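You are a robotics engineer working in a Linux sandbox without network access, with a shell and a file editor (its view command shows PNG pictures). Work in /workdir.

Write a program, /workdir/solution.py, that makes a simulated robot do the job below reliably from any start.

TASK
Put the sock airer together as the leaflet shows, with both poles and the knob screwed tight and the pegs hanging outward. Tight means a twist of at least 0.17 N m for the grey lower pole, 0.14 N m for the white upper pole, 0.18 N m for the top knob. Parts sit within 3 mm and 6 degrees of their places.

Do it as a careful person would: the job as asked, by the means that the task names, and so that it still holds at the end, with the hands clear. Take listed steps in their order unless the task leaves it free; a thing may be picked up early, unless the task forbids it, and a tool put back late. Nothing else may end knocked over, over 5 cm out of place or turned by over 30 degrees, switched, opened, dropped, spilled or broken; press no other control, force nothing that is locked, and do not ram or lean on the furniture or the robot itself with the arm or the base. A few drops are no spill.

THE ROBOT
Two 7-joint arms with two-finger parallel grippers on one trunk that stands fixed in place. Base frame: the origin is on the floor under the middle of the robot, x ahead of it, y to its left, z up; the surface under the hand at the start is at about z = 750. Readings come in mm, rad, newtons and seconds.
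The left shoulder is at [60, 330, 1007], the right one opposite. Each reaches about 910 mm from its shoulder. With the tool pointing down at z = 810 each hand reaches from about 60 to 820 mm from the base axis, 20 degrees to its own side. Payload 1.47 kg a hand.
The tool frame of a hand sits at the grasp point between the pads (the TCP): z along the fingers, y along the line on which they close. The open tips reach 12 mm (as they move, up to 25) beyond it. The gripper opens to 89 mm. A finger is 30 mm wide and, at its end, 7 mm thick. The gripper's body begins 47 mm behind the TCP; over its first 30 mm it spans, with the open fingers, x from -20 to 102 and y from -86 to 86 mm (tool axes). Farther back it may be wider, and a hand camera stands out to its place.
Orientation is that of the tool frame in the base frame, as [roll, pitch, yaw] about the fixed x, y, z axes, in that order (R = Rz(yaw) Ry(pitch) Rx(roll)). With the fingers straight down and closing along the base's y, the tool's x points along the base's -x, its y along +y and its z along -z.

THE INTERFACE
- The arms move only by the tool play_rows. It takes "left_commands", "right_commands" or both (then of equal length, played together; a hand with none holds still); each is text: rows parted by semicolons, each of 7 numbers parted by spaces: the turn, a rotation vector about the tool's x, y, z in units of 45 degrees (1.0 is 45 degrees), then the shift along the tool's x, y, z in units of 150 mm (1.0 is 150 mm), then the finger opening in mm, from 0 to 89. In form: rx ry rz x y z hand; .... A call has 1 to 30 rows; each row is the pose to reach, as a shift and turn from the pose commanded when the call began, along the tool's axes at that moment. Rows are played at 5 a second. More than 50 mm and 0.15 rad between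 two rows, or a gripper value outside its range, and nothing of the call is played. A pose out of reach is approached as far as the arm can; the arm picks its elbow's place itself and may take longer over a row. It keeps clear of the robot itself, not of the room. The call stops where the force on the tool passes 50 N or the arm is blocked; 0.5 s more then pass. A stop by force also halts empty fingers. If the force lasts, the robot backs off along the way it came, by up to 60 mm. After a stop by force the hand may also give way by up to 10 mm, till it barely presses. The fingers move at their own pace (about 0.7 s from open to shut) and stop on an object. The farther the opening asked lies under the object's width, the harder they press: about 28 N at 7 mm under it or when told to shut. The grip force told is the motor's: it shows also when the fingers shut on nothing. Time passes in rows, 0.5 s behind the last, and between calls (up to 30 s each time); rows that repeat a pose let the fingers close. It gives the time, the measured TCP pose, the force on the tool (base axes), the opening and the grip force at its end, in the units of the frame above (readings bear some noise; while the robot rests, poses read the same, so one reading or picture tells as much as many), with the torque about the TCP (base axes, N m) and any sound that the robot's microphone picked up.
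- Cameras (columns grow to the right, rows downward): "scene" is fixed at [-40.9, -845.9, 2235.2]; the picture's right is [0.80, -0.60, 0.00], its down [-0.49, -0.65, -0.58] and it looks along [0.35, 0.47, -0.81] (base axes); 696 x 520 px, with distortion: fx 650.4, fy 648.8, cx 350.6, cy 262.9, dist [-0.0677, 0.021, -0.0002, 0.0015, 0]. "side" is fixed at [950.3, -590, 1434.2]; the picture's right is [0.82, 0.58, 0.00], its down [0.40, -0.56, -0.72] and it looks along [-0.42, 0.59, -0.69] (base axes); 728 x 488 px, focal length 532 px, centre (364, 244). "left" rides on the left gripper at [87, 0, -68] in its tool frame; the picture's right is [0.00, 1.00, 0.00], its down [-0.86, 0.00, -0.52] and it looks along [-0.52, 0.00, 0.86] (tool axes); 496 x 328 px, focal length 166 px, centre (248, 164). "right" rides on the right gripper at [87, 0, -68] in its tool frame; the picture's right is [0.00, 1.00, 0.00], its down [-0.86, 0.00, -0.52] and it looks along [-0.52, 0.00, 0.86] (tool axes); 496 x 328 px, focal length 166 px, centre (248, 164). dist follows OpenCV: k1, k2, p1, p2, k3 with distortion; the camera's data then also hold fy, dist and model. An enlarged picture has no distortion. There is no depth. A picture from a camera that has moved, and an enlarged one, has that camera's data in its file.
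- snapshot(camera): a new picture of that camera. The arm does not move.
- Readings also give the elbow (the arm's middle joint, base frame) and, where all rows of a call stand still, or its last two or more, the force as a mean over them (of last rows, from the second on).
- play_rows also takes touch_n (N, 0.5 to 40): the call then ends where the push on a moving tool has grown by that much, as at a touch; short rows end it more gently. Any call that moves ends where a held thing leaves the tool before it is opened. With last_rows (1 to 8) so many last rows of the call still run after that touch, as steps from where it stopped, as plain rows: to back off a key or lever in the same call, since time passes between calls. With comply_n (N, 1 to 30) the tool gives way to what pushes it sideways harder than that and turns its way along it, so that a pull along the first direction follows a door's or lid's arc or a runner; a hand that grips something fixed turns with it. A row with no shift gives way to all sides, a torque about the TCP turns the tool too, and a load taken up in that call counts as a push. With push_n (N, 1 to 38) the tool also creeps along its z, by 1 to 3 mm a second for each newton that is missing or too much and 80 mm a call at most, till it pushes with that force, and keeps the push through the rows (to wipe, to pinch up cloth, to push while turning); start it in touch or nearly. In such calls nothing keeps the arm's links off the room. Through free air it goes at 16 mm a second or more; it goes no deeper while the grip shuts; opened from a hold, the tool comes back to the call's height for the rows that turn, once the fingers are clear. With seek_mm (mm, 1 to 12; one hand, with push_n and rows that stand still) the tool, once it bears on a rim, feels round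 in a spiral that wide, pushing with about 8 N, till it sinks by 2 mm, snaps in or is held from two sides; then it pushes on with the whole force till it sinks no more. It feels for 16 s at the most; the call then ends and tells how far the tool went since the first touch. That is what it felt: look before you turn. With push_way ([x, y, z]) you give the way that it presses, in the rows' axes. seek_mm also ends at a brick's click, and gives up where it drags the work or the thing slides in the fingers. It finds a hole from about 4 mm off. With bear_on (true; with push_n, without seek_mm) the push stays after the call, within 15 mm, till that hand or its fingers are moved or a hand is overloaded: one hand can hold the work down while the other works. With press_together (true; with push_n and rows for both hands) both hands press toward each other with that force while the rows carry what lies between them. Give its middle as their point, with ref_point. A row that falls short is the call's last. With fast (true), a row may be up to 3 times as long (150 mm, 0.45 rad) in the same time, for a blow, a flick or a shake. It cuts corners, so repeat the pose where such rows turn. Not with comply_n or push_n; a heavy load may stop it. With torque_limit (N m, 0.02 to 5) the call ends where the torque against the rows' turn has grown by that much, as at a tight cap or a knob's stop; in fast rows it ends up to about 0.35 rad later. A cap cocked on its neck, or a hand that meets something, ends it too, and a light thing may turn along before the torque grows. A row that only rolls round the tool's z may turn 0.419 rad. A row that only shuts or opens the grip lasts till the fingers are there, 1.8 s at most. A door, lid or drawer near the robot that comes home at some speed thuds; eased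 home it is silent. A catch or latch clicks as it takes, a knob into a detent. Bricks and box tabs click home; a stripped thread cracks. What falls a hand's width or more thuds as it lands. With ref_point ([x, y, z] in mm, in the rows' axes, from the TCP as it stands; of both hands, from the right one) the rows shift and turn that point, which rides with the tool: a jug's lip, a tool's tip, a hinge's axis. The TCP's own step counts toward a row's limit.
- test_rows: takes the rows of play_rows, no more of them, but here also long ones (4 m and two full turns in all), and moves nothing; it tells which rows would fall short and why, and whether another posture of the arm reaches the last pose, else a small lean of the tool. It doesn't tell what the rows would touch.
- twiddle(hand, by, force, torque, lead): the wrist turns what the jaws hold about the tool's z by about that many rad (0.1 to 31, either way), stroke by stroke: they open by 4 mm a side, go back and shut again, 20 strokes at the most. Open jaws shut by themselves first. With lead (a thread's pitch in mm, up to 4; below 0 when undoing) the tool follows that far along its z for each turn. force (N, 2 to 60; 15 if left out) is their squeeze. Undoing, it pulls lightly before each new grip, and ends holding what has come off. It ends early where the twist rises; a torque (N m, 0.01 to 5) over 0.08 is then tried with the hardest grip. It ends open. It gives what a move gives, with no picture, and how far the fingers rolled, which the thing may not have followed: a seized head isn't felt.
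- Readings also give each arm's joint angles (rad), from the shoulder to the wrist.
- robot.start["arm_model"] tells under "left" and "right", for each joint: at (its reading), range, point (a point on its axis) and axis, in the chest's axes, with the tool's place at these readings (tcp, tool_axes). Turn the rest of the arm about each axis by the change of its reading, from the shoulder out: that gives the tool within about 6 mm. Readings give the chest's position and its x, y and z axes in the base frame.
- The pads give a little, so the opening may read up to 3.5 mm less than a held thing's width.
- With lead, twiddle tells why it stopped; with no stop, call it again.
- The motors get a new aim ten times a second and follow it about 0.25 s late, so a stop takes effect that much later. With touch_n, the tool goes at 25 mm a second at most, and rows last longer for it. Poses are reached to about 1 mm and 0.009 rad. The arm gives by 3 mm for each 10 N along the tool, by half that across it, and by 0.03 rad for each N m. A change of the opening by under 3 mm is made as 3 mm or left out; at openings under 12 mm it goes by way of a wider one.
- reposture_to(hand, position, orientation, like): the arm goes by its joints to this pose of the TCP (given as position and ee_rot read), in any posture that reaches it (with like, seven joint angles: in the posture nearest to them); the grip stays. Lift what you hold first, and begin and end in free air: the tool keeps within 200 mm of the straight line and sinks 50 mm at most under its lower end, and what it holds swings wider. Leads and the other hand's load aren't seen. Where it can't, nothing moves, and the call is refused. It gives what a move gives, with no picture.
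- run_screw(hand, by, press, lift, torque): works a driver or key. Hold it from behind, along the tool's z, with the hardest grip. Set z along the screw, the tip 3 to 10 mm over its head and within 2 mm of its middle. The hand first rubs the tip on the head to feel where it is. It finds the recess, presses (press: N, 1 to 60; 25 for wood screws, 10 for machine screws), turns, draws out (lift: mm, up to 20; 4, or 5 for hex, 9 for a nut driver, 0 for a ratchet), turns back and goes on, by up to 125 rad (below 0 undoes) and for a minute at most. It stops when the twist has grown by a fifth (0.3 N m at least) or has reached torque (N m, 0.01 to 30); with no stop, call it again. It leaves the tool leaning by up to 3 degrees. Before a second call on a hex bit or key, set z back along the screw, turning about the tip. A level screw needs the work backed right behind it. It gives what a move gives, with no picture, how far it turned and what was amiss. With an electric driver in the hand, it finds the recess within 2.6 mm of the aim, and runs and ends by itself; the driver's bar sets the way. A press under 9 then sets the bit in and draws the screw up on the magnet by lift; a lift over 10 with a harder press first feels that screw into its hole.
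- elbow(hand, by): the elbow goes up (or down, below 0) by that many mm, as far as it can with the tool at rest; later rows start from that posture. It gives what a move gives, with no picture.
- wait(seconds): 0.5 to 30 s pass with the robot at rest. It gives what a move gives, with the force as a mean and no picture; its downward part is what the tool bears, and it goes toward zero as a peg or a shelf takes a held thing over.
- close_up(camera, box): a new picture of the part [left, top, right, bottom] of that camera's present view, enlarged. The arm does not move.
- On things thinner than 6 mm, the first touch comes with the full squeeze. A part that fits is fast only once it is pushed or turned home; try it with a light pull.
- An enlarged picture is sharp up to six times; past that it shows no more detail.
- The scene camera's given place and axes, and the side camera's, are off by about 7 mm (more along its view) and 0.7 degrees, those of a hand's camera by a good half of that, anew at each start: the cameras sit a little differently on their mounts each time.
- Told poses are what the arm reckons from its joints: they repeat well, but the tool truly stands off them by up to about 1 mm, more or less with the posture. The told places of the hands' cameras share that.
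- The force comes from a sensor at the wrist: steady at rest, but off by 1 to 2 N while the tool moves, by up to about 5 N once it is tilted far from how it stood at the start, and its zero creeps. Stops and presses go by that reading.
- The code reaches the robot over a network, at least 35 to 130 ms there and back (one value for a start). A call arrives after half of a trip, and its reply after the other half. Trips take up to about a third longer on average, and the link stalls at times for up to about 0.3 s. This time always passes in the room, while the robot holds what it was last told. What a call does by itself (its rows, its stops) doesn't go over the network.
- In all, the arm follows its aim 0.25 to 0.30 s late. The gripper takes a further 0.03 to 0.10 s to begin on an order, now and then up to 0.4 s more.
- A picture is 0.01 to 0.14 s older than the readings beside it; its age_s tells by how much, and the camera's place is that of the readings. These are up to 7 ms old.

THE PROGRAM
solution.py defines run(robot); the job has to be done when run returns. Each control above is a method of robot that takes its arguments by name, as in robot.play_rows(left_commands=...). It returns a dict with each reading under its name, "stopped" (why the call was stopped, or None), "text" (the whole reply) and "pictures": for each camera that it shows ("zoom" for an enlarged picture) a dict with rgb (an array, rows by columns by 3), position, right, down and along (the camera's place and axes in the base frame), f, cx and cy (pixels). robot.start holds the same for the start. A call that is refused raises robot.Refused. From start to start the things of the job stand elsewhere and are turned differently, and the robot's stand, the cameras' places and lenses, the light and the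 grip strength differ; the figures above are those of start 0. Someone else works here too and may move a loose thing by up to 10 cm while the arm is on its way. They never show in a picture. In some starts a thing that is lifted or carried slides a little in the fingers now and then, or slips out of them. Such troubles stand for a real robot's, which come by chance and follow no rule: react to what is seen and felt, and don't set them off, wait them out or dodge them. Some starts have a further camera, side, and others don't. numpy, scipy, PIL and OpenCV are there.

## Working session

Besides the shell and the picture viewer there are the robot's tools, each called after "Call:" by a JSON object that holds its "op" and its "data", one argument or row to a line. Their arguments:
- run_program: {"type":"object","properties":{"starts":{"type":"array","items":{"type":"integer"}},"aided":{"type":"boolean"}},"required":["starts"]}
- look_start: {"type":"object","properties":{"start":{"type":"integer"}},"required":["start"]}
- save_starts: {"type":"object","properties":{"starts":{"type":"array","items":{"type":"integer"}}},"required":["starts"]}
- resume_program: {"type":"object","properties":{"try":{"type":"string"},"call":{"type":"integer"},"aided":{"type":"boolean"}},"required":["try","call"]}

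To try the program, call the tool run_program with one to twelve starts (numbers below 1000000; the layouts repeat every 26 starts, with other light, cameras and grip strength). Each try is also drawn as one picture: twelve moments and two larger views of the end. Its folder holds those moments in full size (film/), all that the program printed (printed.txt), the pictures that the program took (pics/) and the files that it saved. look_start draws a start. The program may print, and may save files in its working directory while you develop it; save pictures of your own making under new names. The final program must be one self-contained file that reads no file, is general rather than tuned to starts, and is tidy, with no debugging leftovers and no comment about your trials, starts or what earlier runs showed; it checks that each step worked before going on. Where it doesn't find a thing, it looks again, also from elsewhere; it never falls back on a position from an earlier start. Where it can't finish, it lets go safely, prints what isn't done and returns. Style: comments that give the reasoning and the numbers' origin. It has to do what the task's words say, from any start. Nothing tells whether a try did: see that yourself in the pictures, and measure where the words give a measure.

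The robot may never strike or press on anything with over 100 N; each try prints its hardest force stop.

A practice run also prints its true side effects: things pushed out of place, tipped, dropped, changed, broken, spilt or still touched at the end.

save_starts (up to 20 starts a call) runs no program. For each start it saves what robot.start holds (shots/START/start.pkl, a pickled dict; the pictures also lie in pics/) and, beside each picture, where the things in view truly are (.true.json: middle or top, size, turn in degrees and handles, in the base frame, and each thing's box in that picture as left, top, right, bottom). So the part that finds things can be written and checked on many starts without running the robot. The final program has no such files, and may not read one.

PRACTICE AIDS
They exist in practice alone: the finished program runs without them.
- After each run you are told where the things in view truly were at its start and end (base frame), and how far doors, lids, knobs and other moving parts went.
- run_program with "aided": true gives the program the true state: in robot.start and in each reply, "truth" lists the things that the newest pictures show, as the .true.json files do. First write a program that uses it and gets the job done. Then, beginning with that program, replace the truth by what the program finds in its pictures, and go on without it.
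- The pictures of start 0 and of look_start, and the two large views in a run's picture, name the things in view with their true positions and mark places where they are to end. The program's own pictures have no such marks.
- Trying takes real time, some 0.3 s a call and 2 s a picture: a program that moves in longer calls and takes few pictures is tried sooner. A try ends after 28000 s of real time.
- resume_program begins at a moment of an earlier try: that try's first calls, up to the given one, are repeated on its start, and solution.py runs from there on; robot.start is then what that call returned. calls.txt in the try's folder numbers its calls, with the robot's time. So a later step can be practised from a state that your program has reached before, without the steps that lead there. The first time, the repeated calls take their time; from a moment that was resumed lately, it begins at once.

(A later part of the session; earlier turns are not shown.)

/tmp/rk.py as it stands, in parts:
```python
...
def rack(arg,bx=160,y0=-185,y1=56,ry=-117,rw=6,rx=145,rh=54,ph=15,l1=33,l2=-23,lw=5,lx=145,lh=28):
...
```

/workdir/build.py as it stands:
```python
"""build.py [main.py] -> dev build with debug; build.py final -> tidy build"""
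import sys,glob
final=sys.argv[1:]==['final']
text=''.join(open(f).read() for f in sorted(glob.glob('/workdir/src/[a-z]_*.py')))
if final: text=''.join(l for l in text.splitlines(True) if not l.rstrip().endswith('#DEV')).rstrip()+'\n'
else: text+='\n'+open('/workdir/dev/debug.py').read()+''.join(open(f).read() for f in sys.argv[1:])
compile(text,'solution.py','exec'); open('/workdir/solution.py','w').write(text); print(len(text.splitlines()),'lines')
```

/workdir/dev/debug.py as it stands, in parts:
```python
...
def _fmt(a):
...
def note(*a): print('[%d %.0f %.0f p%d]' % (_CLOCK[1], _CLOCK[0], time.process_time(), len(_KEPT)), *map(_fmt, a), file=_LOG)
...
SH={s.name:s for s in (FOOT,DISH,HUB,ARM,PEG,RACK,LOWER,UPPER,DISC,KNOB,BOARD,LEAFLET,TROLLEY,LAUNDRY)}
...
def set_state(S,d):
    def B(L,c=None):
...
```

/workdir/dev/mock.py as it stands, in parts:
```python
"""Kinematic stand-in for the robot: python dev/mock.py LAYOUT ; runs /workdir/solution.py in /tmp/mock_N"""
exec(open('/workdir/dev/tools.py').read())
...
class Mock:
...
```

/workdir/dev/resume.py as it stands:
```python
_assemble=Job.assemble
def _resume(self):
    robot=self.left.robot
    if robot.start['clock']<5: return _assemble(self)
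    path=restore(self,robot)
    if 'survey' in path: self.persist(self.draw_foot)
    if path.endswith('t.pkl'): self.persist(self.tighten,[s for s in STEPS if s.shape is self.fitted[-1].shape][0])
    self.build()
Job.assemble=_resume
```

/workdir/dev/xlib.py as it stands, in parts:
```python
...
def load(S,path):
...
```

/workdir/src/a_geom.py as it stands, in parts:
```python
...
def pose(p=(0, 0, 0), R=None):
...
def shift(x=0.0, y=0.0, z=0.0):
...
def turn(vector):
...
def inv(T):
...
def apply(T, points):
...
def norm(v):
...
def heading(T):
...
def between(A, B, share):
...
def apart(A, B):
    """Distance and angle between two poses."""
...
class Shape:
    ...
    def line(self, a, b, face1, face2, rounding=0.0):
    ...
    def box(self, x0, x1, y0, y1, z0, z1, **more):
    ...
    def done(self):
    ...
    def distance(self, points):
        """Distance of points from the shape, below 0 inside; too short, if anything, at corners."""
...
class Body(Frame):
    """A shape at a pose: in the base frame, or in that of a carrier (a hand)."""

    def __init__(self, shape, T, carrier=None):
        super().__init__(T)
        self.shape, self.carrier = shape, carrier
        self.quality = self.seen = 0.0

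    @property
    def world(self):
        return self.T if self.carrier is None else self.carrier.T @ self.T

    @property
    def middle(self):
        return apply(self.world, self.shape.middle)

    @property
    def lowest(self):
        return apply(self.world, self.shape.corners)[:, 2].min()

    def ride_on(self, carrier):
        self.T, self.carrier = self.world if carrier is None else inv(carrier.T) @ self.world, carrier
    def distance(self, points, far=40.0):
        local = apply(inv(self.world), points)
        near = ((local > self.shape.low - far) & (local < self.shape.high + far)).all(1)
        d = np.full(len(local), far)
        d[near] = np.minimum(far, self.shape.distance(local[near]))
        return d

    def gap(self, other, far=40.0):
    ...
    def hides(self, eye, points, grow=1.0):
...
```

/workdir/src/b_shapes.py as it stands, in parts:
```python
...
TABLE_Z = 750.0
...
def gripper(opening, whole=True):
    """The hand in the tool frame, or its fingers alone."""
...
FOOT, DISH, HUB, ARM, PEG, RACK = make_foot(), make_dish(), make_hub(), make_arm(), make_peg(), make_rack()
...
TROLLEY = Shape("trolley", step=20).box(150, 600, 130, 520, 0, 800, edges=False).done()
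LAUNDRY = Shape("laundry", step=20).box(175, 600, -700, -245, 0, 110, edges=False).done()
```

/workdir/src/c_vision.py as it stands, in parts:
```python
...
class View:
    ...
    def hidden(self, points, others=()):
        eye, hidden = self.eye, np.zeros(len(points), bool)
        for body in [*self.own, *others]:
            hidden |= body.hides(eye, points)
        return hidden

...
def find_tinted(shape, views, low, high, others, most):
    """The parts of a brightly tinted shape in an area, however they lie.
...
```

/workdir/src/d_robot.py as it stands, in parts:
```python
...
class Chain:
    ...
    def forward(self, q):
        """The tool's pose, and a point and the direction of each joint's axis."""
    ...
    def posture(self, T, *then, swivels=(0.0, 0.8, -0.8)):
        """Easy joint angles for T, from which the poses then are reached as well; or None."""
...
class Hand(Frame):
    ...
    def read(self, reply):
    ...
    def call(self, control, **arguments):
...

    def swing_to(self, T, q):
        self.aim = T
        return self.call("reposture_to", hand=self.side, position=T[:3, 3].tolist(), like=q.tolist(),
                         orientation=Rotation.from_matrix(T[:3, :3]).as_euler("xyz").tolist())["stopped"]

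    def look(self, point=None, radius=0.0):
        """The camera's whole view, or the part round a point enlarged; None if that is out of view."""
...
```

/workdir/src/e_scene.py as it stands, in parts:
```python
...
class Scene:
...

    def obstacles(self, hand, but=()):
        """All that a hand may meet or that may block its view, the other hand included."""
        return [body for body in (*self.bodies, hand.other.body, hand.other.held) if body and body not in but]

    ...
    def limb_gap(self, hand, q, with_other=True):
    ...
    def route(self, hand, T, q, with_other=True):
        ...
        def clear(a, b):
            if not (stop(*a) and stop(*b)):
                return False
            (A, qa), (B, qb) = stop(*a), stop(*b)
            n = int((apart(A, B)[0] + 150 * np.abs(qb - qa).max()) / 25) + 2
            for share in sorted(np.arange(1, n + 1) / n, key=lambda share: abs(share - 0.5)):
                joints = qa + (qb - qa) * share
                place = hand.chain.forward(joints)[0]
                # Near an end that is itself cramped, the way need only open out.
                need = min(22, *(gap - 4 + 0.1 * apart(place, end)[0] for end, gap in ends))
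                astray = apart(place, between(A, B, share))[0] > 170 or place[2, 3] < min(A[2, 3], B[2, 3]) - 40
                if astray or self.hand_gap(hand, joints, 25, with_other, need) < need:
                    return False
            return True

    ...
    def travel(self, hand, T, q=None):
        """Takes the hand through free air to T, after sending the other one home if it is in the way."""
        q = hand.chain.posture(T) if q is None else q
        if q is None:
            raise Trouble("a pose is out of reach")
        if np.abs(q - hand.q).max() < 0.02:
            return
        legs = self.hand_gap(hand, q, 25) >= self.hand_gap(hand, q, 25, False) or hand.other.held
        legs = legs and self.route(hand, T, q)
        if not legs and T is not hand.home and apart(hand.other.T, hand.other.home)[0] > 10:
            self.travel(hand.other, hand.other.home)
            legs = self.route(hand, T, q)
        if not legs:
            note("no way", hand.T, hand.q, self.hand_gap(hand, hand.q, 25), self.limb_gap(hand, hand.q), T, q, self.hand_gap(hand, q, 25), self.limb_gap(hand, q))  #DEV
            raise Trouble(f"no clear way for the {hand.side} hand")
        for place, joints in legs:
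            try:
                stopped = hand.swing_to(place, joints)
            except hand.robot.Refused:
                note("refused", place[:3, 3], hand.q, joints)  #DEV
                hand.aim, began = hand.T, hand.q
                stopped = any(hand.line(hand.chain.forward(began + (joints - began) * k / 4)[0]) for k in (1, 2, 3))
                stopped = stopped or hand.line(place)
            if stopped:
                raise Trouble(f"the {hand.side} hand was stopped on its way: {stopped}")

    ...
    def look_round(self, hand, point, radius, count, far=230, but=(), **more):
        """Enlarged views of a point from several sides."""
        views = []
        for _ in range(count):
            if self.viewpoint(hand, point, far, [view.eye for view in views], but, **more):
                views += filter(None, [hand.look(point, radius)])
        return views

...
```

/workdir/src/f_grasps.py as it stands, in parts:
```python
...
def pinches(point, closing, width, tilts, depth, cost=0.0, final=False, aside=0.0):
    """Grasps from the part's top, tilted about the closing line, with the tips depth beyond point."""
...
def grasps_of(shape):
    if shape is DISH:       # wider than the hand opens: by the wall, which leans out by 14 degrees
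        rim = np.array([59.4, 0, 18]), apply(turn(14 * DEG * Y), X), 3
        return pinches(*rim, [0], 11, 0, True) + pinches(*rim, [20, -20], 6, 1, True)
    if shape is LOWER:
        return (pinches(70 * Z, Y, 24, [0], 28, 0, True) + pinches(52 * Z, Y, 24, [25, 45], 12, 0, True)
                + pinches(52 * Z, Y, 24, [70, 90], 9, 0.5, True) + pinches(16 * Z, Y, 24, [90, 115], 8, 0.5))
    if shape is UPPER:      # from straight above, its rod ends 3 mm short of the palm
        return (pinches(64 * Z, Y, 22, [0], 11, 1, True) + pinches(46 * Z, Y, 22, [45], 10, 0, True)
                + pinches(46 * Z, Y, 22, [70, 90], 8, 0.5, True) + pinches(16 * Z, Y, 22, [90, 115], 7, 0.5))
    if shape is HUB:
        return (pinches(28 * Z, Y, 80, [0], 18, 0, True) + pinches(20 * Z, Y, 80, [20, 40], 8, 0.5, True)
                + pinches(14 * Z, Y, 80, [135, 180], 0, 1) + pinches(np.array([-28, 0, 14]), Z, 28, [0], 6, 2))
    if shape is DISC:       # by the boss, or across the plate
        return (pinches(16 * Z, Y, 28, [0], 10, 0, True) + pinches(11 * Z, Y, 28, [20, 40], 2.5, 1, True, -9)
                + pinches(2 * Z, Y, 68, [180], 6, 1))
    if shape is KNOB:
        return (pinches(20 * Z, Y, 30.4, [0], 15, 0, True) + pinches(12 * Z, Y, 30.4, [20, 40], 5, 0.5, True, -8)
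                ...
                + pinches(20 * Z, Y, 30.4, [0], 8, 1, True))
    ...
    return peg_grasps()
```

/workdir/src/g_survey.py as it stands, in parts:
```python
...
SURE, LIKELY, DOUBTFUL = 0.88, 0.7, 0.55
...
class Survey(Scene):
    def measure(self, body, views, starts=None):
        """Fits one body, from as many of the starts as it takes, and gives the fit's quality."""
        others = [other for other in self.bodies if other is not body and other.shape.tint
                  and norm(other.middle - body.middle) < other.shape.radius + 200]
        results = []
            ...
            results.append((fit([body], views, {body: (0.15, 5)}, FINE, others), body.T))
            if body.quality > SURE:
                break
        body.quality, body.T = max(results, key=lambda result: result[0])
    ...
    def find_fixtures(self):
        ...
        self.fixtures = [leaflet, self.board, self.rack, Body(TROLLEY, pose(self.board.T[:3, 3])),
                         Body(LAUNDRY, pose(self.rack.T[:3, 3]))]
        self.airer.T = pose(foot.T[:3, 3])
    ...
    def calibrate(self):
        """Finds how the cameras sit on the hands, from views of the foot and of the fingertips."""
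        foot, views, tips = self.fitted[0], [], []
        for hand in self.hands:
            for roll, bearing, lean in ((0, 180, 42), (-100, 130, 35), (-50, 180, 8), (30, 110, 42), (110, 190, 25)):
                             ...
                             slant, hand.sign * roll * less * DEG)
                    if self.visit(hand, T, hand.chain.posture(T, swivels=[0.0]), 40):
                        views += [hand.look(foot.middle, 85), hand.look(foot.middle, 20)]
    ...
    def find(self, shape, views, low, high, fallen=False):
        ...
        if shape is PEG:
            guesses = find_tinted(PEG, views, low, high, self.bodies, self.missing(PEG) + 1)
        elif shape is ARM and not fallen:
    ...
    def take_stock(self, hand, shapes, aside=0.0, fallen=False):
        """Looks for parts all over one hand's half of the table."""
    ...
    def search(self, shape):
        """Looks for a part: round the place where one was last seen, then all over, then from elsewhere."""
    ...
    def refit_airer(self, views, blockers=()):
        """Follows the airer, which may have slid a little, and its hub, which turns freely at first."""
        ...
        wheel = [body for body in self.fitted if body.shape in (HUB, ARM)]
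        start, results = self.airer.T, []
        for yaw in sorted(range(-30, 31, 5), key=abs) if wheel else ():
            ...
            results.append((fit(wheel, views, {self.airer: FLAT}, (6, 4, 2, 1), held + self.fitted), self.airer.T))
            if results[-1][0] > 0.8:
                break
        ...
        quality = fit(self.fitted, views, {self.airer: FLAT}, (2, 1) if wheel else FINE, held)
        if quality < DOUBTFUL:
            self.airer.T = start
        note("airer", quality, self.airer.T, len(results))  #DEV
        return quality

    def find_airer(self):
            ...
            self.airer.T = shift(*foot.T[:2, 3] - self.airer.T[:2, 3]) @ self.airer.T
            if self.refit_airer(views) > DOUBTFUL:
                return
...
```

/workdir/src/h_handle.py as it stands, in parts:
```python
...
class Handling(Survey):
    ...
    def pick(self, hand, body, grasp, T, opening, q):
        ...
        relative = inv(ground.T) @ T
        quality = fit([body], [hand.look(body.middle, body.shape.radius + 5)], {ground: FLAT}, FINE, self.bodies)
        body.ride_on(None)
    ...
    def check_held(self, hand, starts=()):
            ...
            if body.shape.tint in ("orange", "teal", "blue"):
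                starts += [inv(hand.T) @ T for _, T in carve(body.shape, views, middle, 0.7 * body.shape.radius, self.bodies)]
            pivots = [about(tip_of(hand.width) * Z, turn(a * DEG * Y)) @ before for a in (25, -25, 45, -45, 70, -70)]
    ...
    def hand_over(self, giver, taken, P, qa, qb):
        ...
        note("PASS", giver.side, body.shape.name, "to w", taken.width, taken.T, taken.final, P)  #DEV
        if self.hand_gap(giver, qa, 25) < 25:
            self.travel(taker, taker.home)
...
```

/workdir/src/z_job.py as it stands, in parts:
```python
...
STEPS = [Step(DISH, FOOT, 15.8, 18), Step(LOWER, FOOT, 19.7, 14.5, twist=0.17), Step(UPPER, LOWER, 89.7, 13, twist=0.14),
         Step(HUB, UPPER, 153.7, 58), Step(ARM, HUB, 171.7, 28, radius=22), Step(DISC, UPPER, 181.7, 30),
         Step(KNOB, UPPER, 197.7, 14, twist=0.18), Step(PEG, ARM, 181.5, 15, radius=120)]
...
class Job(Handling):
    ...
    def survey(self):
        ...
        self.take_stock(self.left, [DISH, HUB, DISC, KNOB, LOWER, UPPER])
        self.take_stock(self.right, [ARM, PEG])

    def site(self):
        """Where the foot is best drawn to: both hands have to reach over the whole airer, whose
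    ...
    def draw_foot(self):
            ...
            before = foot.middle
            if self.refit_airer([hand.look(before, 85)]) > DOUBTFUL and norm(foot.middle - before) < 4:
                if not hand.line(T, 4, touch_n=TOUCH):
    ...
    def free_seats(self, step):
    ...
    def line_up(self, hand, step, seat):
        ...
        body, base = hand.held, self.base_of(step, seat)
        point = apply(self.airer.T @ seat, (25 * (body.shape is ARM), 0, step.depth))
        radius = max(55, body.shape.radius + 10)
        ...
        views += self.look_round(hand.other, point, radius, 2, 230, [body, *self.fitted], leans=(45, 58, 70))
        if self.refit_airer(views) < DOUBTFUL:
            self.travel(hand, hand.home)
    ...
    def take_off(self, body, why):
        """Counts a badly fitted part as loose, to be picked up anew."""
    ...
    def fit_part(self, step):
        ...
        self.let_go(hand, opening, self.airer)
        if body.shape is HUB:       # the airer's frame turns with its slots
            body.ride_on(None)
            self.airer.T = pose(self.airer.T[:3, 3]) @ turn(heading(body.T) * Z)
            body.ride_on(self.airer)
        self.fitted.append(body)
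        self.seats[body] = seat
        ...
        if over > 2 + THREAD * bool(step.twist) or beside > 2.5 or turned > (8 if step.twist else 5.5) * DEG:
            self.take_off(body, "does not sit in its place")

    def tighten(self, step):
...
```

```bash
cd /workdir && cat > dev/ed.py <<'E'
def sub(f,a,b,n=1):
    f='/workdir/'+f if '/' in f else __import__('glob').glob(f'/workdir/src/{f}_*.py')[0]
    s=open(f).read(); assert a in s,(f,a); open(f,'w').write(s.replace(a,b,n))
def func(f,name,new):
    """replace the def/class `name` by new text"""
    import re,glob
    f=glob.glob(f'/workdir/src/{f}_*.py')[0]; s=open(f).read()
    m=re.search(r'^( *)(def|class) %s\b.*\n((\1 +.*\n)|\n(?=\n*\1 +\S))*'%name,s,re.M); assert m,name
    open(f,'w').write(s[:m.start()]+new.lstrip('\n')+s[m.end():])
E
python - <<'E'
exec(open('/workdir/dev/ed.py').read())
sub('e','''                astray = apart(place, between(A, B, share))[0] > 170 or place[2, 3] < min(A[2, 3], B[2, 3]) - 40
                if astray or self.hand_gap''','''                if self.hand_gap''')
sub('e','''        for place, joints in legs:
            try:
                stopped = hand.swing_to(place, joints)
            except hand.robot.Refused:
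                note("refused", place[:3, 3], hand.q, joints)  #DEV
                hand.aim, began = hand.T, hand.q
                stopped = any(hand.line(hand.chain.forward(began + (joints - began) * k / 4)[0]) for k in (1, 2, 3))
                stopped = stopped or hand.line(place)
            if stopped:
''','''        for _, joints in legs:
            if stopped := hand.swing_to(joints):
''')
func('d','swing_to','''
    def swing_to(self, q):
        """Goes straight in the joints, in pieces short enough that the tool's arc is never refused."""
        for joints in np.linspace(self.q, q, int(np.abs(q - self.q)[:6].max() / 0.8) + 2)[1:]:
            T = self.chain.forward(joints)[0]
            try:
                self.aim = T
                stopped = self.call("reposture_to", hand=self.side, position=T[:3, 3].tolist(), like=joints.tolist(),
                                    orientation=Rotation.from_matrix(T[:3, :3]).as_euler("xyz").tolist())["stopped"]
            except self.robot.Refused:
                note("refused", T[:3, 3], self.q, joints, sys.exc_info()[1])  #DEV
                self.aim = self.T
                stopped = next(filter(None, (self.line(self.chain.forward(part)[0], touch_n=15)
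                                             for part in np.linspace(self.q, joints, 5)[1:])), None)
            if stopped:
                return stopped
        return None
''')
sub('f','pinches(64 * Z, Y, 22, [0], 11, 1, True)','pinches(64 * Z, Y, 22, [0], 11, 0, True)')
sub('g','start, results = self.airer.T, []','start, results = shift(z=TABLE_Z - self.airer.T[2, 3]) @ self.airer.T, []')
E
python build.py dev/resume.py && (timeout 550 python dev/mock.py 4 2>&1 | tail -8 &  timeout 550 python dev/mock.py 1 2>&1 | tail -8; wait); W=150 ./ev 1 'SAVED whit1' | grep -E 'PICK|PASS|TROUBLE|INSP|no |LOST|SET' | head -60
```

```text
1948 lines
MOCK HIT 27 left white pole -3
Not done: there is no getting at the arm
mock 1 done: clock 693 calls 462 cpu 70
                                                                    ~~~~^^^^^^^^^^^^^^^^^^^^^^^^^^^^^^^
  File "/workdir/solution.py", line 1665, in plan
    return self.fitting(hand, grasp, step)
           ~~~~~~~~~~~~^^^^^^^^^^^^^^^^^^^
  File "/workdir/solution.py", line 1645, in fitting
    for seat in self.free_seats(step) * grasp.final for spin in spins_of(step.shape)]
                ~~~~~~~~~~~~~~~~~~~~~~^~~~~~~~~~~~~
TypeError: can't multiply sequence by non-int of type 'numpy.bool'
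[209 310 31 p68] PICK left <white pole [619.9 181. 758.1] tilt0.3 yaw-0.0 q0.91> w 22 cost 0 True T([619.67 180.66 836.12] [-177. 31.2 -0.1]) 46
[239 349 33 p75] INSPECT <white pole [467.4 3.7 840.5] tilt0.5 yaw-17.2 q0.91> T([-0.24 0.05 -0.29] [0.2 0.3 -0.]) z 90.6
[248 379 34 p77] INSPECT <white pole [467.3 3.7 840.7] tilt0.4 yaw-23.5 q0.83> T([-0.34 0.3 -0.05] [0.1 0.3 -0.]) z 90.8
[248 379 34 p77] PICK left <hub [468.6 335.2 759.4] tilt2.0 yaw-5.7 q0.76> w 80 cost 0 True T([469.06 336.03 784.93] [178. -8.8 -1.4]) 89
[279 425 37 p84] INSPECT <hub [467.6 3.7 904.7] tilt0.4 yaw25.7 q0.86> T([0.03 0.07 -0.04] [0.1 0.2 -0.]) z 154.8
[279 425 37 p84] PICK right <arm [459.1 -126.9 778.1] tilt0.7 yaw-94.8 q0.95> w 8 cost 0 True T([455.31 -168.82 799.79] [132.3 121.6 0.9]) 32
[327 498 41 p94] INSPECT <arm [488.5 13.2 921.7] tilt0.5 yaw25.6 q0.96> T([0.37 -0.31 -0.91] [0. -0.2 -0.3]) z 171.9
[327 498 41 p94] PICK right <arm [509.3 -131.3 778.6] tilt2.2 yaw-94.7 q0.95> w 8 cost 0 True T([505.04 -173. 800.52] [131.1 120.8 2.2]) 32
[367 560 45 p104] INSPECT <arm [449. 16.4 922.3] tilt0.6 yaw146.0 q0.96> T([0.39 -0.27 0.12] [-0.3 0.1 0.1]) z 172.2
[367 560 45 p104] PICK right <arm [558.7 -135.5 778.9] tilt0.4 yaw-94.7 q0.73> w 8 cost 0 True T([555.14 -177.42 800.66] [132.3 121.9 0.5]) 32
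[407 619 51 p114] INSPECT <arm [466.4 -19.4 922.7] tilt0.2 yaw-94.1 q0.88> T([0.26 -0.03 0.59] [0.5 -0.1 0.8]) z 172.5
[407 619 51 p114] no grasp <arm [608.4 -139.8 778.9] tilt0.7 yaw-94.8 q0.95> 22 12
[407 619 51 p114] no grasp <arm [658.7 -143.8 778.6] tilt0.3 yaw-94.8 q0.94> 22 12
[407 619 51 p114] no grasp <arm [708.3 -148. 779.1] tilt0.4 yaw-94.8 q0.87> 16 12
[407 619 51 p114] LOST <arm [608.4 -139.8 778.9] tilt0.7 yaw-94.8 q0.95>
[407 619 51 p114] LOST <arm [658.7 -143.8 778.6] tilt0.3 yaw-94.8 q0.94>
[407 619 51 p114] LOST <arm [708.3 -148. 779.1] tilt0.4 yaw-94.8 q0.87>
[407 619 51 p114] TROUBLE there is no getting at the arm
[418 634 54 p117] no grasp <arm [608.5 -140.2 777.8] tilt0.4 yaw-94.8 q0.93> 22 12
[418 634 54 p117] no grasp <arm [658.6 -144.3 778.] tilt0.4 yaw-94.8 q0.94> 22 12
[418 634 54 p117] no grasp <arm [708.3 -148.4 778.3] tilt1.1 yaw-94.1 q0.87> 16 12
[418 634 54 p117] LOST <arm [608.5 -140.2 777.8] tilt0.4 yaw-94.8 q0.93>
[418 634 54 p117] LOST <arm [658.6 -144.3 778.] tilt0.4 yaw-94.8 q0.94>
[418 634 54 p117] LOST <arm [708.3 -148.4 778.3] tilt1.1 yaw-94.1 q0.87>
[418 634 54 p117] TROUBLE there is no getting at the arm
[427 646 58 p120] no grasp <arm [608.4 -140.2 778.] tilt0.7 yaw-94.8 q0.87> 22 12
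[427 646 58 p120] no grasp <arm [658.4 -144.4 778.1] tilt0.8 yaw-94.8 q0.98> 20 12
[427 646 58 p120] no grasp <arm [708.8 -148.5 777.9] tilt0.8 yaw-94.7 q0.97> 16 12
[427 646 58 p120] LOST <arm [608.4 -140.2 778.] tilt0.7 yaw-94.8 q0.87>
[427 646 58 p120] LOST <arm [658.4 -144.4 778.1] tilt0.8 yaw-94.8 q0.98>
[427 646 58 p120] LOST <arm [708.8 -148.5 777.9] tilt0.8 yaw-94.7 q0.97>
[427 646 58 p120] TROUBLE there is no getting at the arm
[436 657 62 p123] no grasp <arm [608.5 -140.2 778.] tilt0.7 yaw-94.9 q0.87> 22 12
[436 657 62 p123] no grasp <arm [658.4 -144.4 778.] tilt0.8 yaw-94.8 q0.97> 20 12
[436 657 62 p123] no grasp <arm [708.8 -148.4 777.8] tilt0.8 yaw-94.6 q0.97> 16 12
[436 657 62 p123] LOST <arm [608.5 -140.2 778.] tilt0.7 yaw-94.9 q0.87>
[436 657 62 p123] LOST <arm [658.4 -144.4 778.] tilt0.8 yaw-94.8 q0.97>
[436 657 62 p123] LOST <arm [708.8 -148.4 777.8] tilt0.8 yaw-94.6 q0.97>
[436 657 62 p123] TROUBLE there is no getting at the arm
[445 668 65 p126] no grasp <arm [608.4 -140.3 778.] tilt1.1 yaw-94.8 q0.87> 22 12
[445 668 66 p126] no grasp <arm [658.4 -144.4 778.] tilt0.7 yaw-94.8 q0.98> 20 12
[445 668 66 p126] no grasp <arm [708.8 -148.3 777.8] tilt1.0 yaw-94.7 q0.96> 16 12
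[445 668 66 p126] LOST <arm [608.4 -140.3 778.] tilt1.1 yaw-94.8 q0.87>
[445 668 66 p126] LOST <arm [658.4 -144.4 778.] tilt0.7 yaw-94.8 q0.98>
[445 668 66 p126] LOST <arm [708.8 -148.3 777.8] tilt1.0 yaw-94.7 q0.96>
[445 668 66 p126] TROUBLE there is no getting at the arm
[454 680 69 p129] no grasp <arm [608.5 -140.2 777.9] tilt0.2 yaw-94.9 q0.88> 22 12
[454 680 69 p129] no grasp <arm [658.4 -144.4 778.] tilt0.7 yaw-94.8 q0.98> 20 12
[454 680 69 p129] no grasp <arm [708.8 -148.4 777.8] tilt1.0 yaw-94.7 q0.97> 16 12
[454 680 69 p129] LOST <arm [608.5 -140.2 777.9] tilt0.2 yaw-94.9 q0.88>
[454 680 69 p129] LOST <arm [658.4 -144.4 778.] tilt0.7 yaw-94.8 q0.98>
[454 680 69 p129] LOST <arm [708.8 -148.4 777.8] tilt1.0 yaw-94.7 q0.97>
[454 680 69 p129] TROUBLE there is no getting at the arm
```

```bash
cd /workdir && cat > dev/st.py <<'E'
"""exec: gives job(path) = Job with a saved state, on the mock"""
__name__='st'; exec(open('/workdir/dev/mock.py').read()); os.chdir('/tmp'); exec(compile(open('/workdir/src/z_job.py').read(),'/workdir/src/z_job.py','exec')); exec(open('/workdir/dev/debug.py').read()); _LOG=sys.stdout; trace=keep=lambda *a:None
def job(path):
    d=pickle.load(open(path if path[0]=='/' else '/workdir/runs/'+path,'rb')); B=[Body(SH[n],T) for n,T,q in d['fix']+d['loose']]+[Body(SH[n],d['airer']@T) for n,T,q in d['fitted']]
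    M=Mock(pickle.load(open('/workdir/shots/0/start.pkl','rb')),B); S=Job(M); set_state(S,d); return S
E
python - <<'E'
exec(open('/workdir/dev/st.py').read())
S=job('/tmp/mock_1/state_arm3.pkl'); H=S.right
for seat in S.free_seats(STEPS[4]):
  for g in grasps_of(ARM)[:2]:
    T=S.airer.T@seat@g.T; G=Body(gripper(8),T); q=H.chain.posture(T)
    print([(b.shape.name,G.gap(b,10)) for b in S.bodies if G.gap(b,10)<10],q,q is not None and S.limb_gap(H,q,False))
print(len(S.free_seats(STEPS[4])))
E
```

```text
[('hub', np.int64(7)), ('arm', np.int64(-3))] [ 0.05  0.55  0.8   1.53 -0.41  1.23 -2.74] 85.0
[('hub', np.int64(7)), ('arm', np.int64(-3))] [ 0.67  0.42  0.    1.55 -0.    1.17  0.15] 85.0
[('hub', np.int64(8)), ('arm', np.int64(-3))] [ 0.8   0.15  0.    1.93 -0.    1.06  1.33] 85.0
[('hub', np.int64(8)), ('arm', np.int64(-3))] [ 0.8   0.15  0.    1.93 -0.    1.06 -1.81] 85.0
[('hub', np.int64(8)), ('arm', np.int64(-3))] [ 0.58  0.08  0.    2.01  0.    1.05 -0.98] 85.0
[('hub', np.int64(8)), ('arm', np.int64(-3))] [ 0.58  0.08  0.    2.01 -0.    1.05  2.16] 85.0
3
```

```bash
cd /workdir && python - <<'E'
exec(open('/workdir/dev/ed.py').read())
sub('a','d = np.full(len(local), far)','d = np.full(len(local), float(far))')
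exec(open('/workdir/dev/st.py').read())
S=job('/tmp/mock_1/state_arm3.pkl'); H=S.right
seat=S.free_seats(STEPS[4])[0]; g=grasps_of(ARM)[0]; T=S.airer.T@seat@g.T; G=Body(gripper(8),T); print(g.T)
for b in S.bodies:
    if G.gap(b,10)<1:
        print(_fmt(b),b in S.fitted); p=apply(inv(T)@b.world,b.shape.wire); d=G.shape.distance(p); print(p[d.argmin()],d.min())
        for c,n,o in G.shape.blocks: print((n@p[d.argmin()]-o).max().round(1),end=' ')
E
```

```text
[[-1.    0.    0.   42.  ]
 [ 0.    1.    0.    0.  ]
 [ 0.    0.   -1.   21.87]
 [ 0.    0.    0.    1.  ]]
<arm [488.5  12.3 922.1] tilt0.5 yaw25.8 q0.94> True
[12.66 -8.03 21.69] -2.4714937
12.0 18.0 31.9 -2.5 3.8 33.8 68.7 101.3 104.7 
```

```bash
cd /workdir && python - <<'E'
exec(open('/workdir/dev/st.py').read())
S=job('/tmp/mock_1/state_arm3.pkl')
for b in S.fitted: print(_fmt(b),_fmt(b.T),_fmt(S.seats[b]))
print([_fmt(s) for s in S.free_seats(STEPS[4])])
E
./ev 1 'SAVED arm6' 'SAVED arm5'
```

```text
<foot [467.5   2.7 750.8] tilt0.1 yaw-30.2 q0.81> T([-0.09  0.05  0.58] [ 0.1  0.1 -0. ]) T([0. 0. 0.] [0. 0. 0.])
<dish [467.5   2.7 767.1] tilt0.1 yaw-110.2 q0.80> T([-0.12  0.05 16.81] [  0.    0.1 -80. ]) T([ 0.   0.  15.8] [0. 0. 0.])
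<grey pole [468.1   2.8 771.1] tilt0.1 yaw-50.6 q0.00> T([ 0.3   0.4  20.86] [  0.1  -0.  -20.4]) T([ 0.   0.  19.7] [0. 0. 0.])
<white pole [468.1   3.2 841. ] tilt0.4 yaw-59.4 q0.63> T([ 0.13  0.76 90.79] [  0.2   0.3 -29.2]) T([ 0.   0.  89.7] [0. 0. 0.])
<hub [468.2   2.8 904.2] tilt0.5 yaw25.1 q0.84> T([  0.43   0.45 154.  ] [ 0.3  0.4 55.3]) T([  0.    0.  153.7] [0. 0. 0.])
<arm [488.5  12.3 922.1] tilt0.5 yaw25.8 q0.94> T([ 13.26  18.84 171.89] [ 0.5  0.2 56.1]) T([ 22.    0.  171.7] [0. 0. 0.])
<arm [450.2  15.7 922.4] tilt0.6 yaw145.8 q0.00> T([-21.55   2.49 172.19] [  0.6  -0.7 176. ]) T([-11.    19.05 171.7 ] [  0.   0. 120.])
<arm [466.4 -19.4 922.7] tilt0.2 yaw-94.1 q0.88> T([ 10.06 -19.71 172.5 ] [  0.2   0.1 -63.9]) T([-11.   -19.05 171.7 ] [  -0.   -0. -120.])
['T([ 11.    19.05 171.7 ] [ 0.  0. 60.])', 'T([-22.    0.  171.7] [  0.   0. 180.])', 'T([ 11.   -19.05 171.7 ] [  0.   0. -60.])']
[279 425 37 p84] === SAVED arm6
[279 425 37 p84] PICK right <arm [459.1 -126.9 778.1] tilt0.7 yaw-94.8 q0.95> w 8 cost 0 True T([455.31 -168.82 799.79] [132.3 121.6 0.9]) 32
[288 440 37 p85] hover 0.92 [0.75 -0.93 0.01] 0.11
[294 449 37 p86] held 0.93 T([-0.38 -0. 1.59] [-0.5 0.1 -0.])
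[294 449 37 p86] FIT right arm [22. 0. 171.7] T([522.42 -29.28 942.04] [47.2 173.5 0.7])
[310 473 39 p89] airer 0.68 T([466.8 3.76 749.24] [-0. -0. -30.6]) 13
[310 473 39 p89] lined up 3 0.92 T([-1.29 0.03 -1.79] [-0.3 -0.1 0.]) base 0.77 T([0.39 0.41 1.16] [0.3 0.5 56.2]) 748.96
[319 488 40 p92] airer 0.74 T([466.91 3.71 749.26] [-0. -0. -30.9]) 13
[319 488 40 p92] lined up 3 0.95 T([1.73 0.07 -0.14] [1. 0.2 0.1]) base 0.82 T([0.46 0.44 1.16] [0.3 0.3 56.3]) 749.23
[322 495 40 p92] proud [0.06 0.01 -0.28]
[327 498 41 p94] airer 0.81 T([467.53 3.72 749.82] [-0. -0. -30.5]) 1
[327 498 41 p94] INSPECT <arm [488.5 13.2 921.7] tilt0.5 yaw25.6 q0.96> T([0.37 -0.31 -0.91] [0. -0.2 -0.3]) z 171.9
[327 498 41 p94] === SAVED arm5
```

```bash
cd /workdir && python - <<'E'
exec(open('/workdir/dev/ed.py').read())
blk='''        if body.shape is HUB:       # the airer's frame turns with its slots
            body.ride_on(None)
            self.airer.T = pose(self.airer.T[:3, 3]) @ turn(heading(body.T) * Z)
            body.ride_on(self.airer)
'''
sub('z',blk,'')
sub('z','''            self.take_off(body, "does not sit in its place")
''','''            self.take_off(body, "does not sit in its place")
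'''+blk)
sub('g','            if body.quality > SURE:\n','            if body.quality > SURE + 0.06 * (body.shape is HUB):        # its outline fits at any turn\n')
sub('g','if results[-1][0] > 0.8:','if results[-1][0] > (0.82 if wheel[1:] else 0.94):')
sub('g','''        foot, views, tips = self.fitted[0], [], []
''','''        foot, views, tips = self.fitted[0], [], []
''')
sub('g','''swivels=[0.0]), 40):''','''swivels=[0.0]), 12):''')
sub('g','''        views = []
        for hand in self.hands:
            hand.line(shift(z=max''','''        views, self.fixtures = [], [Body(UNSURVEYED, shift(z=TABLE_Z))]
        for hand in self.hands:
            hand.line(shift(z=max''')
sub('g','''                         Body(LAUNDRY, pose(self.rack.T[:3, 3]))]''','''                         Body(LAUNDRY, pose(self.rack.T[:3, 3])), *self.fixtures]''')
sub('b','''LAUNDRY = Shape(''','''UNSURVEYED = Shape("parts not yet found", step=20).box(330, 900, -600, 600, 0, 130, edges=False).done()
LAUNDRY = Shape(''')
sub('z','''        self.take_stock(self.right, [ARM, PEG])
''','''        self.take_stock(self.right, [ARM, PEG])
        self.fixtures = [body for body in self.fixtures if body.shape is not UNSURVEYED]
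''')
sub('c','''        for body in [*self.own, *others]:
            hidden |= body.hides(eye, points)''','''        for body in [*self.own, *others]:
            if body.shape.tint:
                hidden |= body.hides(eye, points)''')
sub('g','find_tinted(PEG, views, low, high, self.bodies,','find_tinted(PEG, views, low, high, self.things,')
sub('g','''        others = [other for other in self.bodies if other is not body and other.shape.tint
                  and norm(''','''        others = [other for other in self.things
                  if other is not body and norm(''')
sub('h','0.7 * body.shape.radius, self.bodies)','0.7 * body.shape.radius, self.things)')
sub('h','FINE, self.bodies)','FINE, self.things)')
sub('c','''            if body.shape.tint:
                hidden |= body.hides(eye, points)''','''            hidden |= body.hides(eye, points)''')
sub('e','''    def obstacles(self''','''    @property
    def things(self):
        """The bodies, less those that only stand for room to keep out of."""
        return [body for body in self.bodies if body.shape.tint]

    def obstacles(self''')
E
python build.py dev/resume.py && (timeout 570 python dev/mock.py 4 2>&1 | tail -8 &  timeout 570 python dev/mock.py 1 2>&1 | tail -8; wait); W=150 ./ev 1 'SAVED lock1' | grep -E 'PICK|PASS|TROUBLE|INSP|no |LOST|SET' | head -40;  W=150 ./ev 4 | grep -E 'PASS|TROUBLE|no |LOST|SET' | head -20
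```

```text
1955 lines
Not done: the airer is not where it was
mock 1 done: clock 903 calls 602 cpu 113
Not done: the airer is not where it was
mock 4 done: clock 921 calls 607 cpu 138
[332 499 57 p90] TROUBLE the arm does not sit in its place
[480 732 93 p121] TROUBLE the airer is not where it was
[503 762 103 p128] TROUBLE the airer is not where it was
[528 804 111 p135] TROUBLE the airer is not where it was
[551 833 121 p142] TROUBLE the airer is not where it was
[576 875 129 p149] TROUBLE the airer is not where it was
[599 905 138 p156] TROUBLE the airer is not where it was
[599 905 138 p156] SET DOWN left lock disc T([483.39 448.39 784.05] [-176.9 32.2 0.2])
[604 917 138 p156] LOST <lock disc [483.7 448.3 751.1] tilt0.0 yaw-0.0 q0.78>
```

```bash
cd /workdir && W=170 ./ev 4 'SAVED hub1' 'TROUBLE the airer' | grep -vE 'PICK|FIT|hover|held'; W=170 ./ev 1 | grep -B3 -m2 TROUBLE
```

```text
[205 309 32 p63] === SAVED hub1
[227 340 34 p68] airer 0.81 T([460.32 -49.44 750.] [0. -0. 6.6]) 0
[227 340 35 p68] lined up 3 0.61 T([0. 0.01 0.02] [0.1 -0. -0.1]) base 0.78 T([0.46 1.02 1.38] [0.5 0.1 -13.8]) 749.87
[230 350 35 p68] proud [-0.09 0.03 0.05]
[235 354 35 p70] airer 0.77 T([460.66 -49.46 749.98] [0. -0. 10.7]) 0
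[241 362 37 p72] airer 0.74 T([460.51 -49.1 749.89] [0. -0. 11.]) 0
[241 362 39 p72] INSPECT <hub [461. -48.3 903.4] tilt0.3 yaw-35.5 q0.68> T([-0.08 0.21 -1.61] [0. -0.2 0.]) z 153.5
[241 362 39 p72] === SAVED arm6
[260 386 40 p77] airer 0.68 T([460.76 -48.96 749.82] [0. 0. -35.4]) 13
[260 386 41 p77] lined up 3 0.90 T([-1.34 0.05 -2.65] [0.2 -0.2 0.2]) base 0.76 T([-0.26 0.52 -0.23] [0.3 0.3 -0.1]) 749.74
[263 393 41 p77] proud [0.06 0.05 0.15]
[268 397 41 p79] airer 0.61 T([461.26 -48.75 750.] [0. 0. -35.4]) 13
[268 397 41 p79] INSPECT <arm [479.3 -61.8 921.2] tilt0.4 yaw-35.7 q0.94> T([0.42 -0.65 -0.13] [-0.4 0.1 -0.3]) z 171.2
[268 397 41 p79] === SAVED arm5
[297 441 43 p84] airer 0.70 T([462.27 -48.93 749.46] [0. 0. -35.]) 13
[297 441 44 p84] lined up 3 0.91 T([1.08 0.14 -2.6] [0.1 -0.1 -0.]) base 0.87 T([-0.33 0.26 -0.29] [0.4 0.3 -0.3]) 749.76
[300 448 44 p84] proud [-0. 0.04 -0.08]
[305 452 45 p86] airer 0.70 T([462.71 -48.8 749.87] [0. 0. -35.1]) 13
[305 452 45 p86] INSPECT <arm [483. -39.6 920.8] tilt0.4 yaw24.8 q0.94> T([0.24 -0.33 -0.58] [-0.5 -0.3 0.2]) z 170.9
[305 452 45 p86] === SAVED arm4
[324 488 56 p89] airer 0.61 T([462.13 -48.37 750.05] [0. 0. -34.8]) 13
[324 488 57 p89] lined up 1 0.84 T([0.06 -0.02 -0.11] [-0.2 0.2 -0.]) base 0.77 T([-0.16 0.09 -0.21] [0.5 0.5 -0.1]) 750.49
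[327 495 57 p89] proud [0.01 0.01 1.52]
[328 496 57 p89] proud after seek [0.01 0.01 1.52]
[332 499 57 p90] airer 0.62 T([462.05 -48.22 750.03] [0. 0. -34.9]) 13
[332 499 57 p90] INSPECT <arm [463.9 -26.4 924.] tilt1.3 yaw85.0 q0.95> T([-0.01 0.05 2.16] [0.5 -0.3 0.]) z 173.9
[332 499 57 p90] TROUBLE the arm does not sit in its place
[350 528 60 p93] airer 0.79 T([461.82 -50.55 750.15] [0. 0. -35.2]) 1
[350 528 60 p93] lined up 1 0.85 T([0.12 0. -0.38] [-0.2 -0.8 -0.1]) base 0.77 T([-0.02 -0.08 0.03] [0.4 0.5 -0.1]) 750.99
[353 535 60 p93] proud [0.03 -0.01 1.24]
[358 539 61 p95] airer 0.63 T([461.61 -50.36 750.19] [0. 0. -35.2]) 13
[358 539 61 p95] INSPECT <arm [459.6 -72.6 923.2] tilt1.5 yaw-95.5 q0.88> T([0.12 0.03 1.46] [-1. 0.4 -0.2]) z 173.0
[358 539 61 p95] === SAVED arm3
[376 570 71 p98] airer 0.66 T([461.97 -48.18 750.09] [0. 0. -35.]) 13
[376 570 71 p98] lined up 1 0.85 T([0.07 -0.01 0.12] [0.2 0.1 0.1]) base 0.78 T([0.04 -0.18 0.15] [0.5 0.4 -0.]) 750.52
[379 577 71 p98] proud [0.05 -0.01 1.41]
[383 580 71 p99] airer 0.80 T([462.1 -48.18 750.03] [0. 0. -34.8]) 1
[383 580 71 p99] INSPECT <arm [463.8 -26.6 924.] tilt0.6 yaw84.8 q0.95> T([0.07 0.09 1.88] [-0.1 0.1 -0.3]) z 174.0
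[383 580 71 p99] === SAVED arm2
[407 621 75 p104] airer 0.66 T([460.62 -49.73 749.63] [0. 0. -35.]) 13
[407 621 75 p104] lined up 3 0.92 T([0.21 -0.04 -0.73] [-0.3 -0. -0.1]) base 0.93 T([-0.07 0.14 1.11] [0.1 0.3 -0.2]) 749.65
[410 628 76 p104] proud [0.08 0.01 0.13]
[415 632 76 p106] airer 0.82 T([461.03 -50. 749.71] [0. 0. -35.2]) 1
[415 632 76 p106] INSPECT <arm [440.4 -59.4 921.3] tilt1.0 yaw-155.3 q0.96> T([0.78 0.01 -1.27] [0.2 -1. 0.1]) z 171.6
[415 632 76 p106] === SAVED arm1
[435 662 80 p111] airer 0.63 T([461.37 -48.86 749.69] [-0. 0. -35.1]) 13
[435 662 81 p111] lined up 3 0.93 T([0.64 -0.06 -0.67] [-0.2 0.1 -0.1]) base 0.92 T([-0.09 0.13 1.37] [0.3 0.4 -0.3]) 749.55
[438 669 81 p111] proud [-0.05 -0.01 0.05]
[443 672 83 p113] airer 0.72 T([461.23 -48.84 749.77] [-0. 0. -35.1]) 13
[443 672 83 p113] INSPECT <arm [443. -36.4 922.9] tilt0.1 yaw144.6 q0.94> T([0.03 0.49 -0.11] [0.3 0.2 0.]) z 173.1
[443 672 83 p113] === SAVED lock1
[470 714 88 p118] airer 0.44 T([461.23 -48.84 750.] [-0. 0. -35.1]) 13
[480 732 93 p121] airer 0.71 T([461.81 -51.32 749.28] [-0. 0. -34.6]) 13
[480 732 93 p121] TROUBLE the airer is not where it was
[283 429 51 p79] proud [-0.05 0.05 1.41]
[287 433 52 p80] airer 0.59 T([466.45 4.09 750.03] [0. 0. -34.5]) 13
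[287 433 52 p80] INSPECT <arm [468.4 26.1 925.9] tilt0.6 yaw85.4 q0.82> T([-0.9 -0.13 3.98] [0.3 0.7 -0.2]) z 175.9
[287 433 52 p80] TROUBLE the arm does not sit in its place
--
[424 638 72 p110] FIT right arm [-11. -19.05 171.7] T([408.04 -23.9 941.56] [-175.3 -40.9 0.2])
[441 665 75 p113] airer 0.55 T([466.29 4.83 750.] [-0. -0. -33.7]) 13
[451 679 79 p116] airer 0.71 T([465.39 4.99 750.08] [-0. -0. -34.1]) 13
[451 679 79 p116] TROUBLE the airer is not where it was
```

```bash
cd /workdir && python - <<'E'
exec(open('/workdir/dev/ed.py').read())
sub('z','(25 * (body.shape is ARM), 0, step.depth)','step.depth * Z')
sub('z','if self.refit_airer(views) < DOUBTFUL:','if not self.refit_airer(views):')
sub('z','if self.refit_airer([hand.look(before, 85)]) > DOUBTFUL and','if self.refit_airer([hand.look(before, 85)]) and')
sub('g','if self.refit_airer(views) > DOUBTFUL:','if self.refit_airer(views):')
sub('g','''        if quality < DOUBTFUL:
            self.airer.T = start
''','''        if quality < 0.4:       # low, as many of its edges are white on white
            self.airer.T = start
''')
sub('g','''len(results))  #DEV
        return quality''','''len(results), [round(float(b.quality), 2) for b in self.fitted])  #DEV
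        return quality >= 0.4''')
E
cat >> dev/resume.py <<'E'
_TRUTH={}
class _Proxy:
    def __init__(s,r): s._r=r
    def __getattr__(s,k):
        f=getattr(s._r,k)
        if k not in('snapshot','close_up'): return f
        def g(**kw):
            r=f(**kw); _TRUTH['now']=r.get('truth') or []; return r
        return g
_note=note
def note(*a):
    if a[0] in ('INSPECT','found','PICK') and _TRUTH.get('now'):
        b=[x for x in a if isinstance(x,Body)][0]; T=[t for t in _TRUTH['now'] if b.shape.name in t['name']]
        if T: t=min(T,key=lambda t:norm(t['centre']-b.middle)); a=(*a,'| true',(t['centre']-b.middle).round(1),t['yaw'],t['tilt'])
    _note(*a)
_run=run
def run(robot):
    try: _run(_Proxy(robot))
    except BaseException:
        import traceback; note('CRASH',traceback.format_exc()); raise
    finally: note('END')
E
python build.py dev/resume.py
```

```text
1976 lines
```

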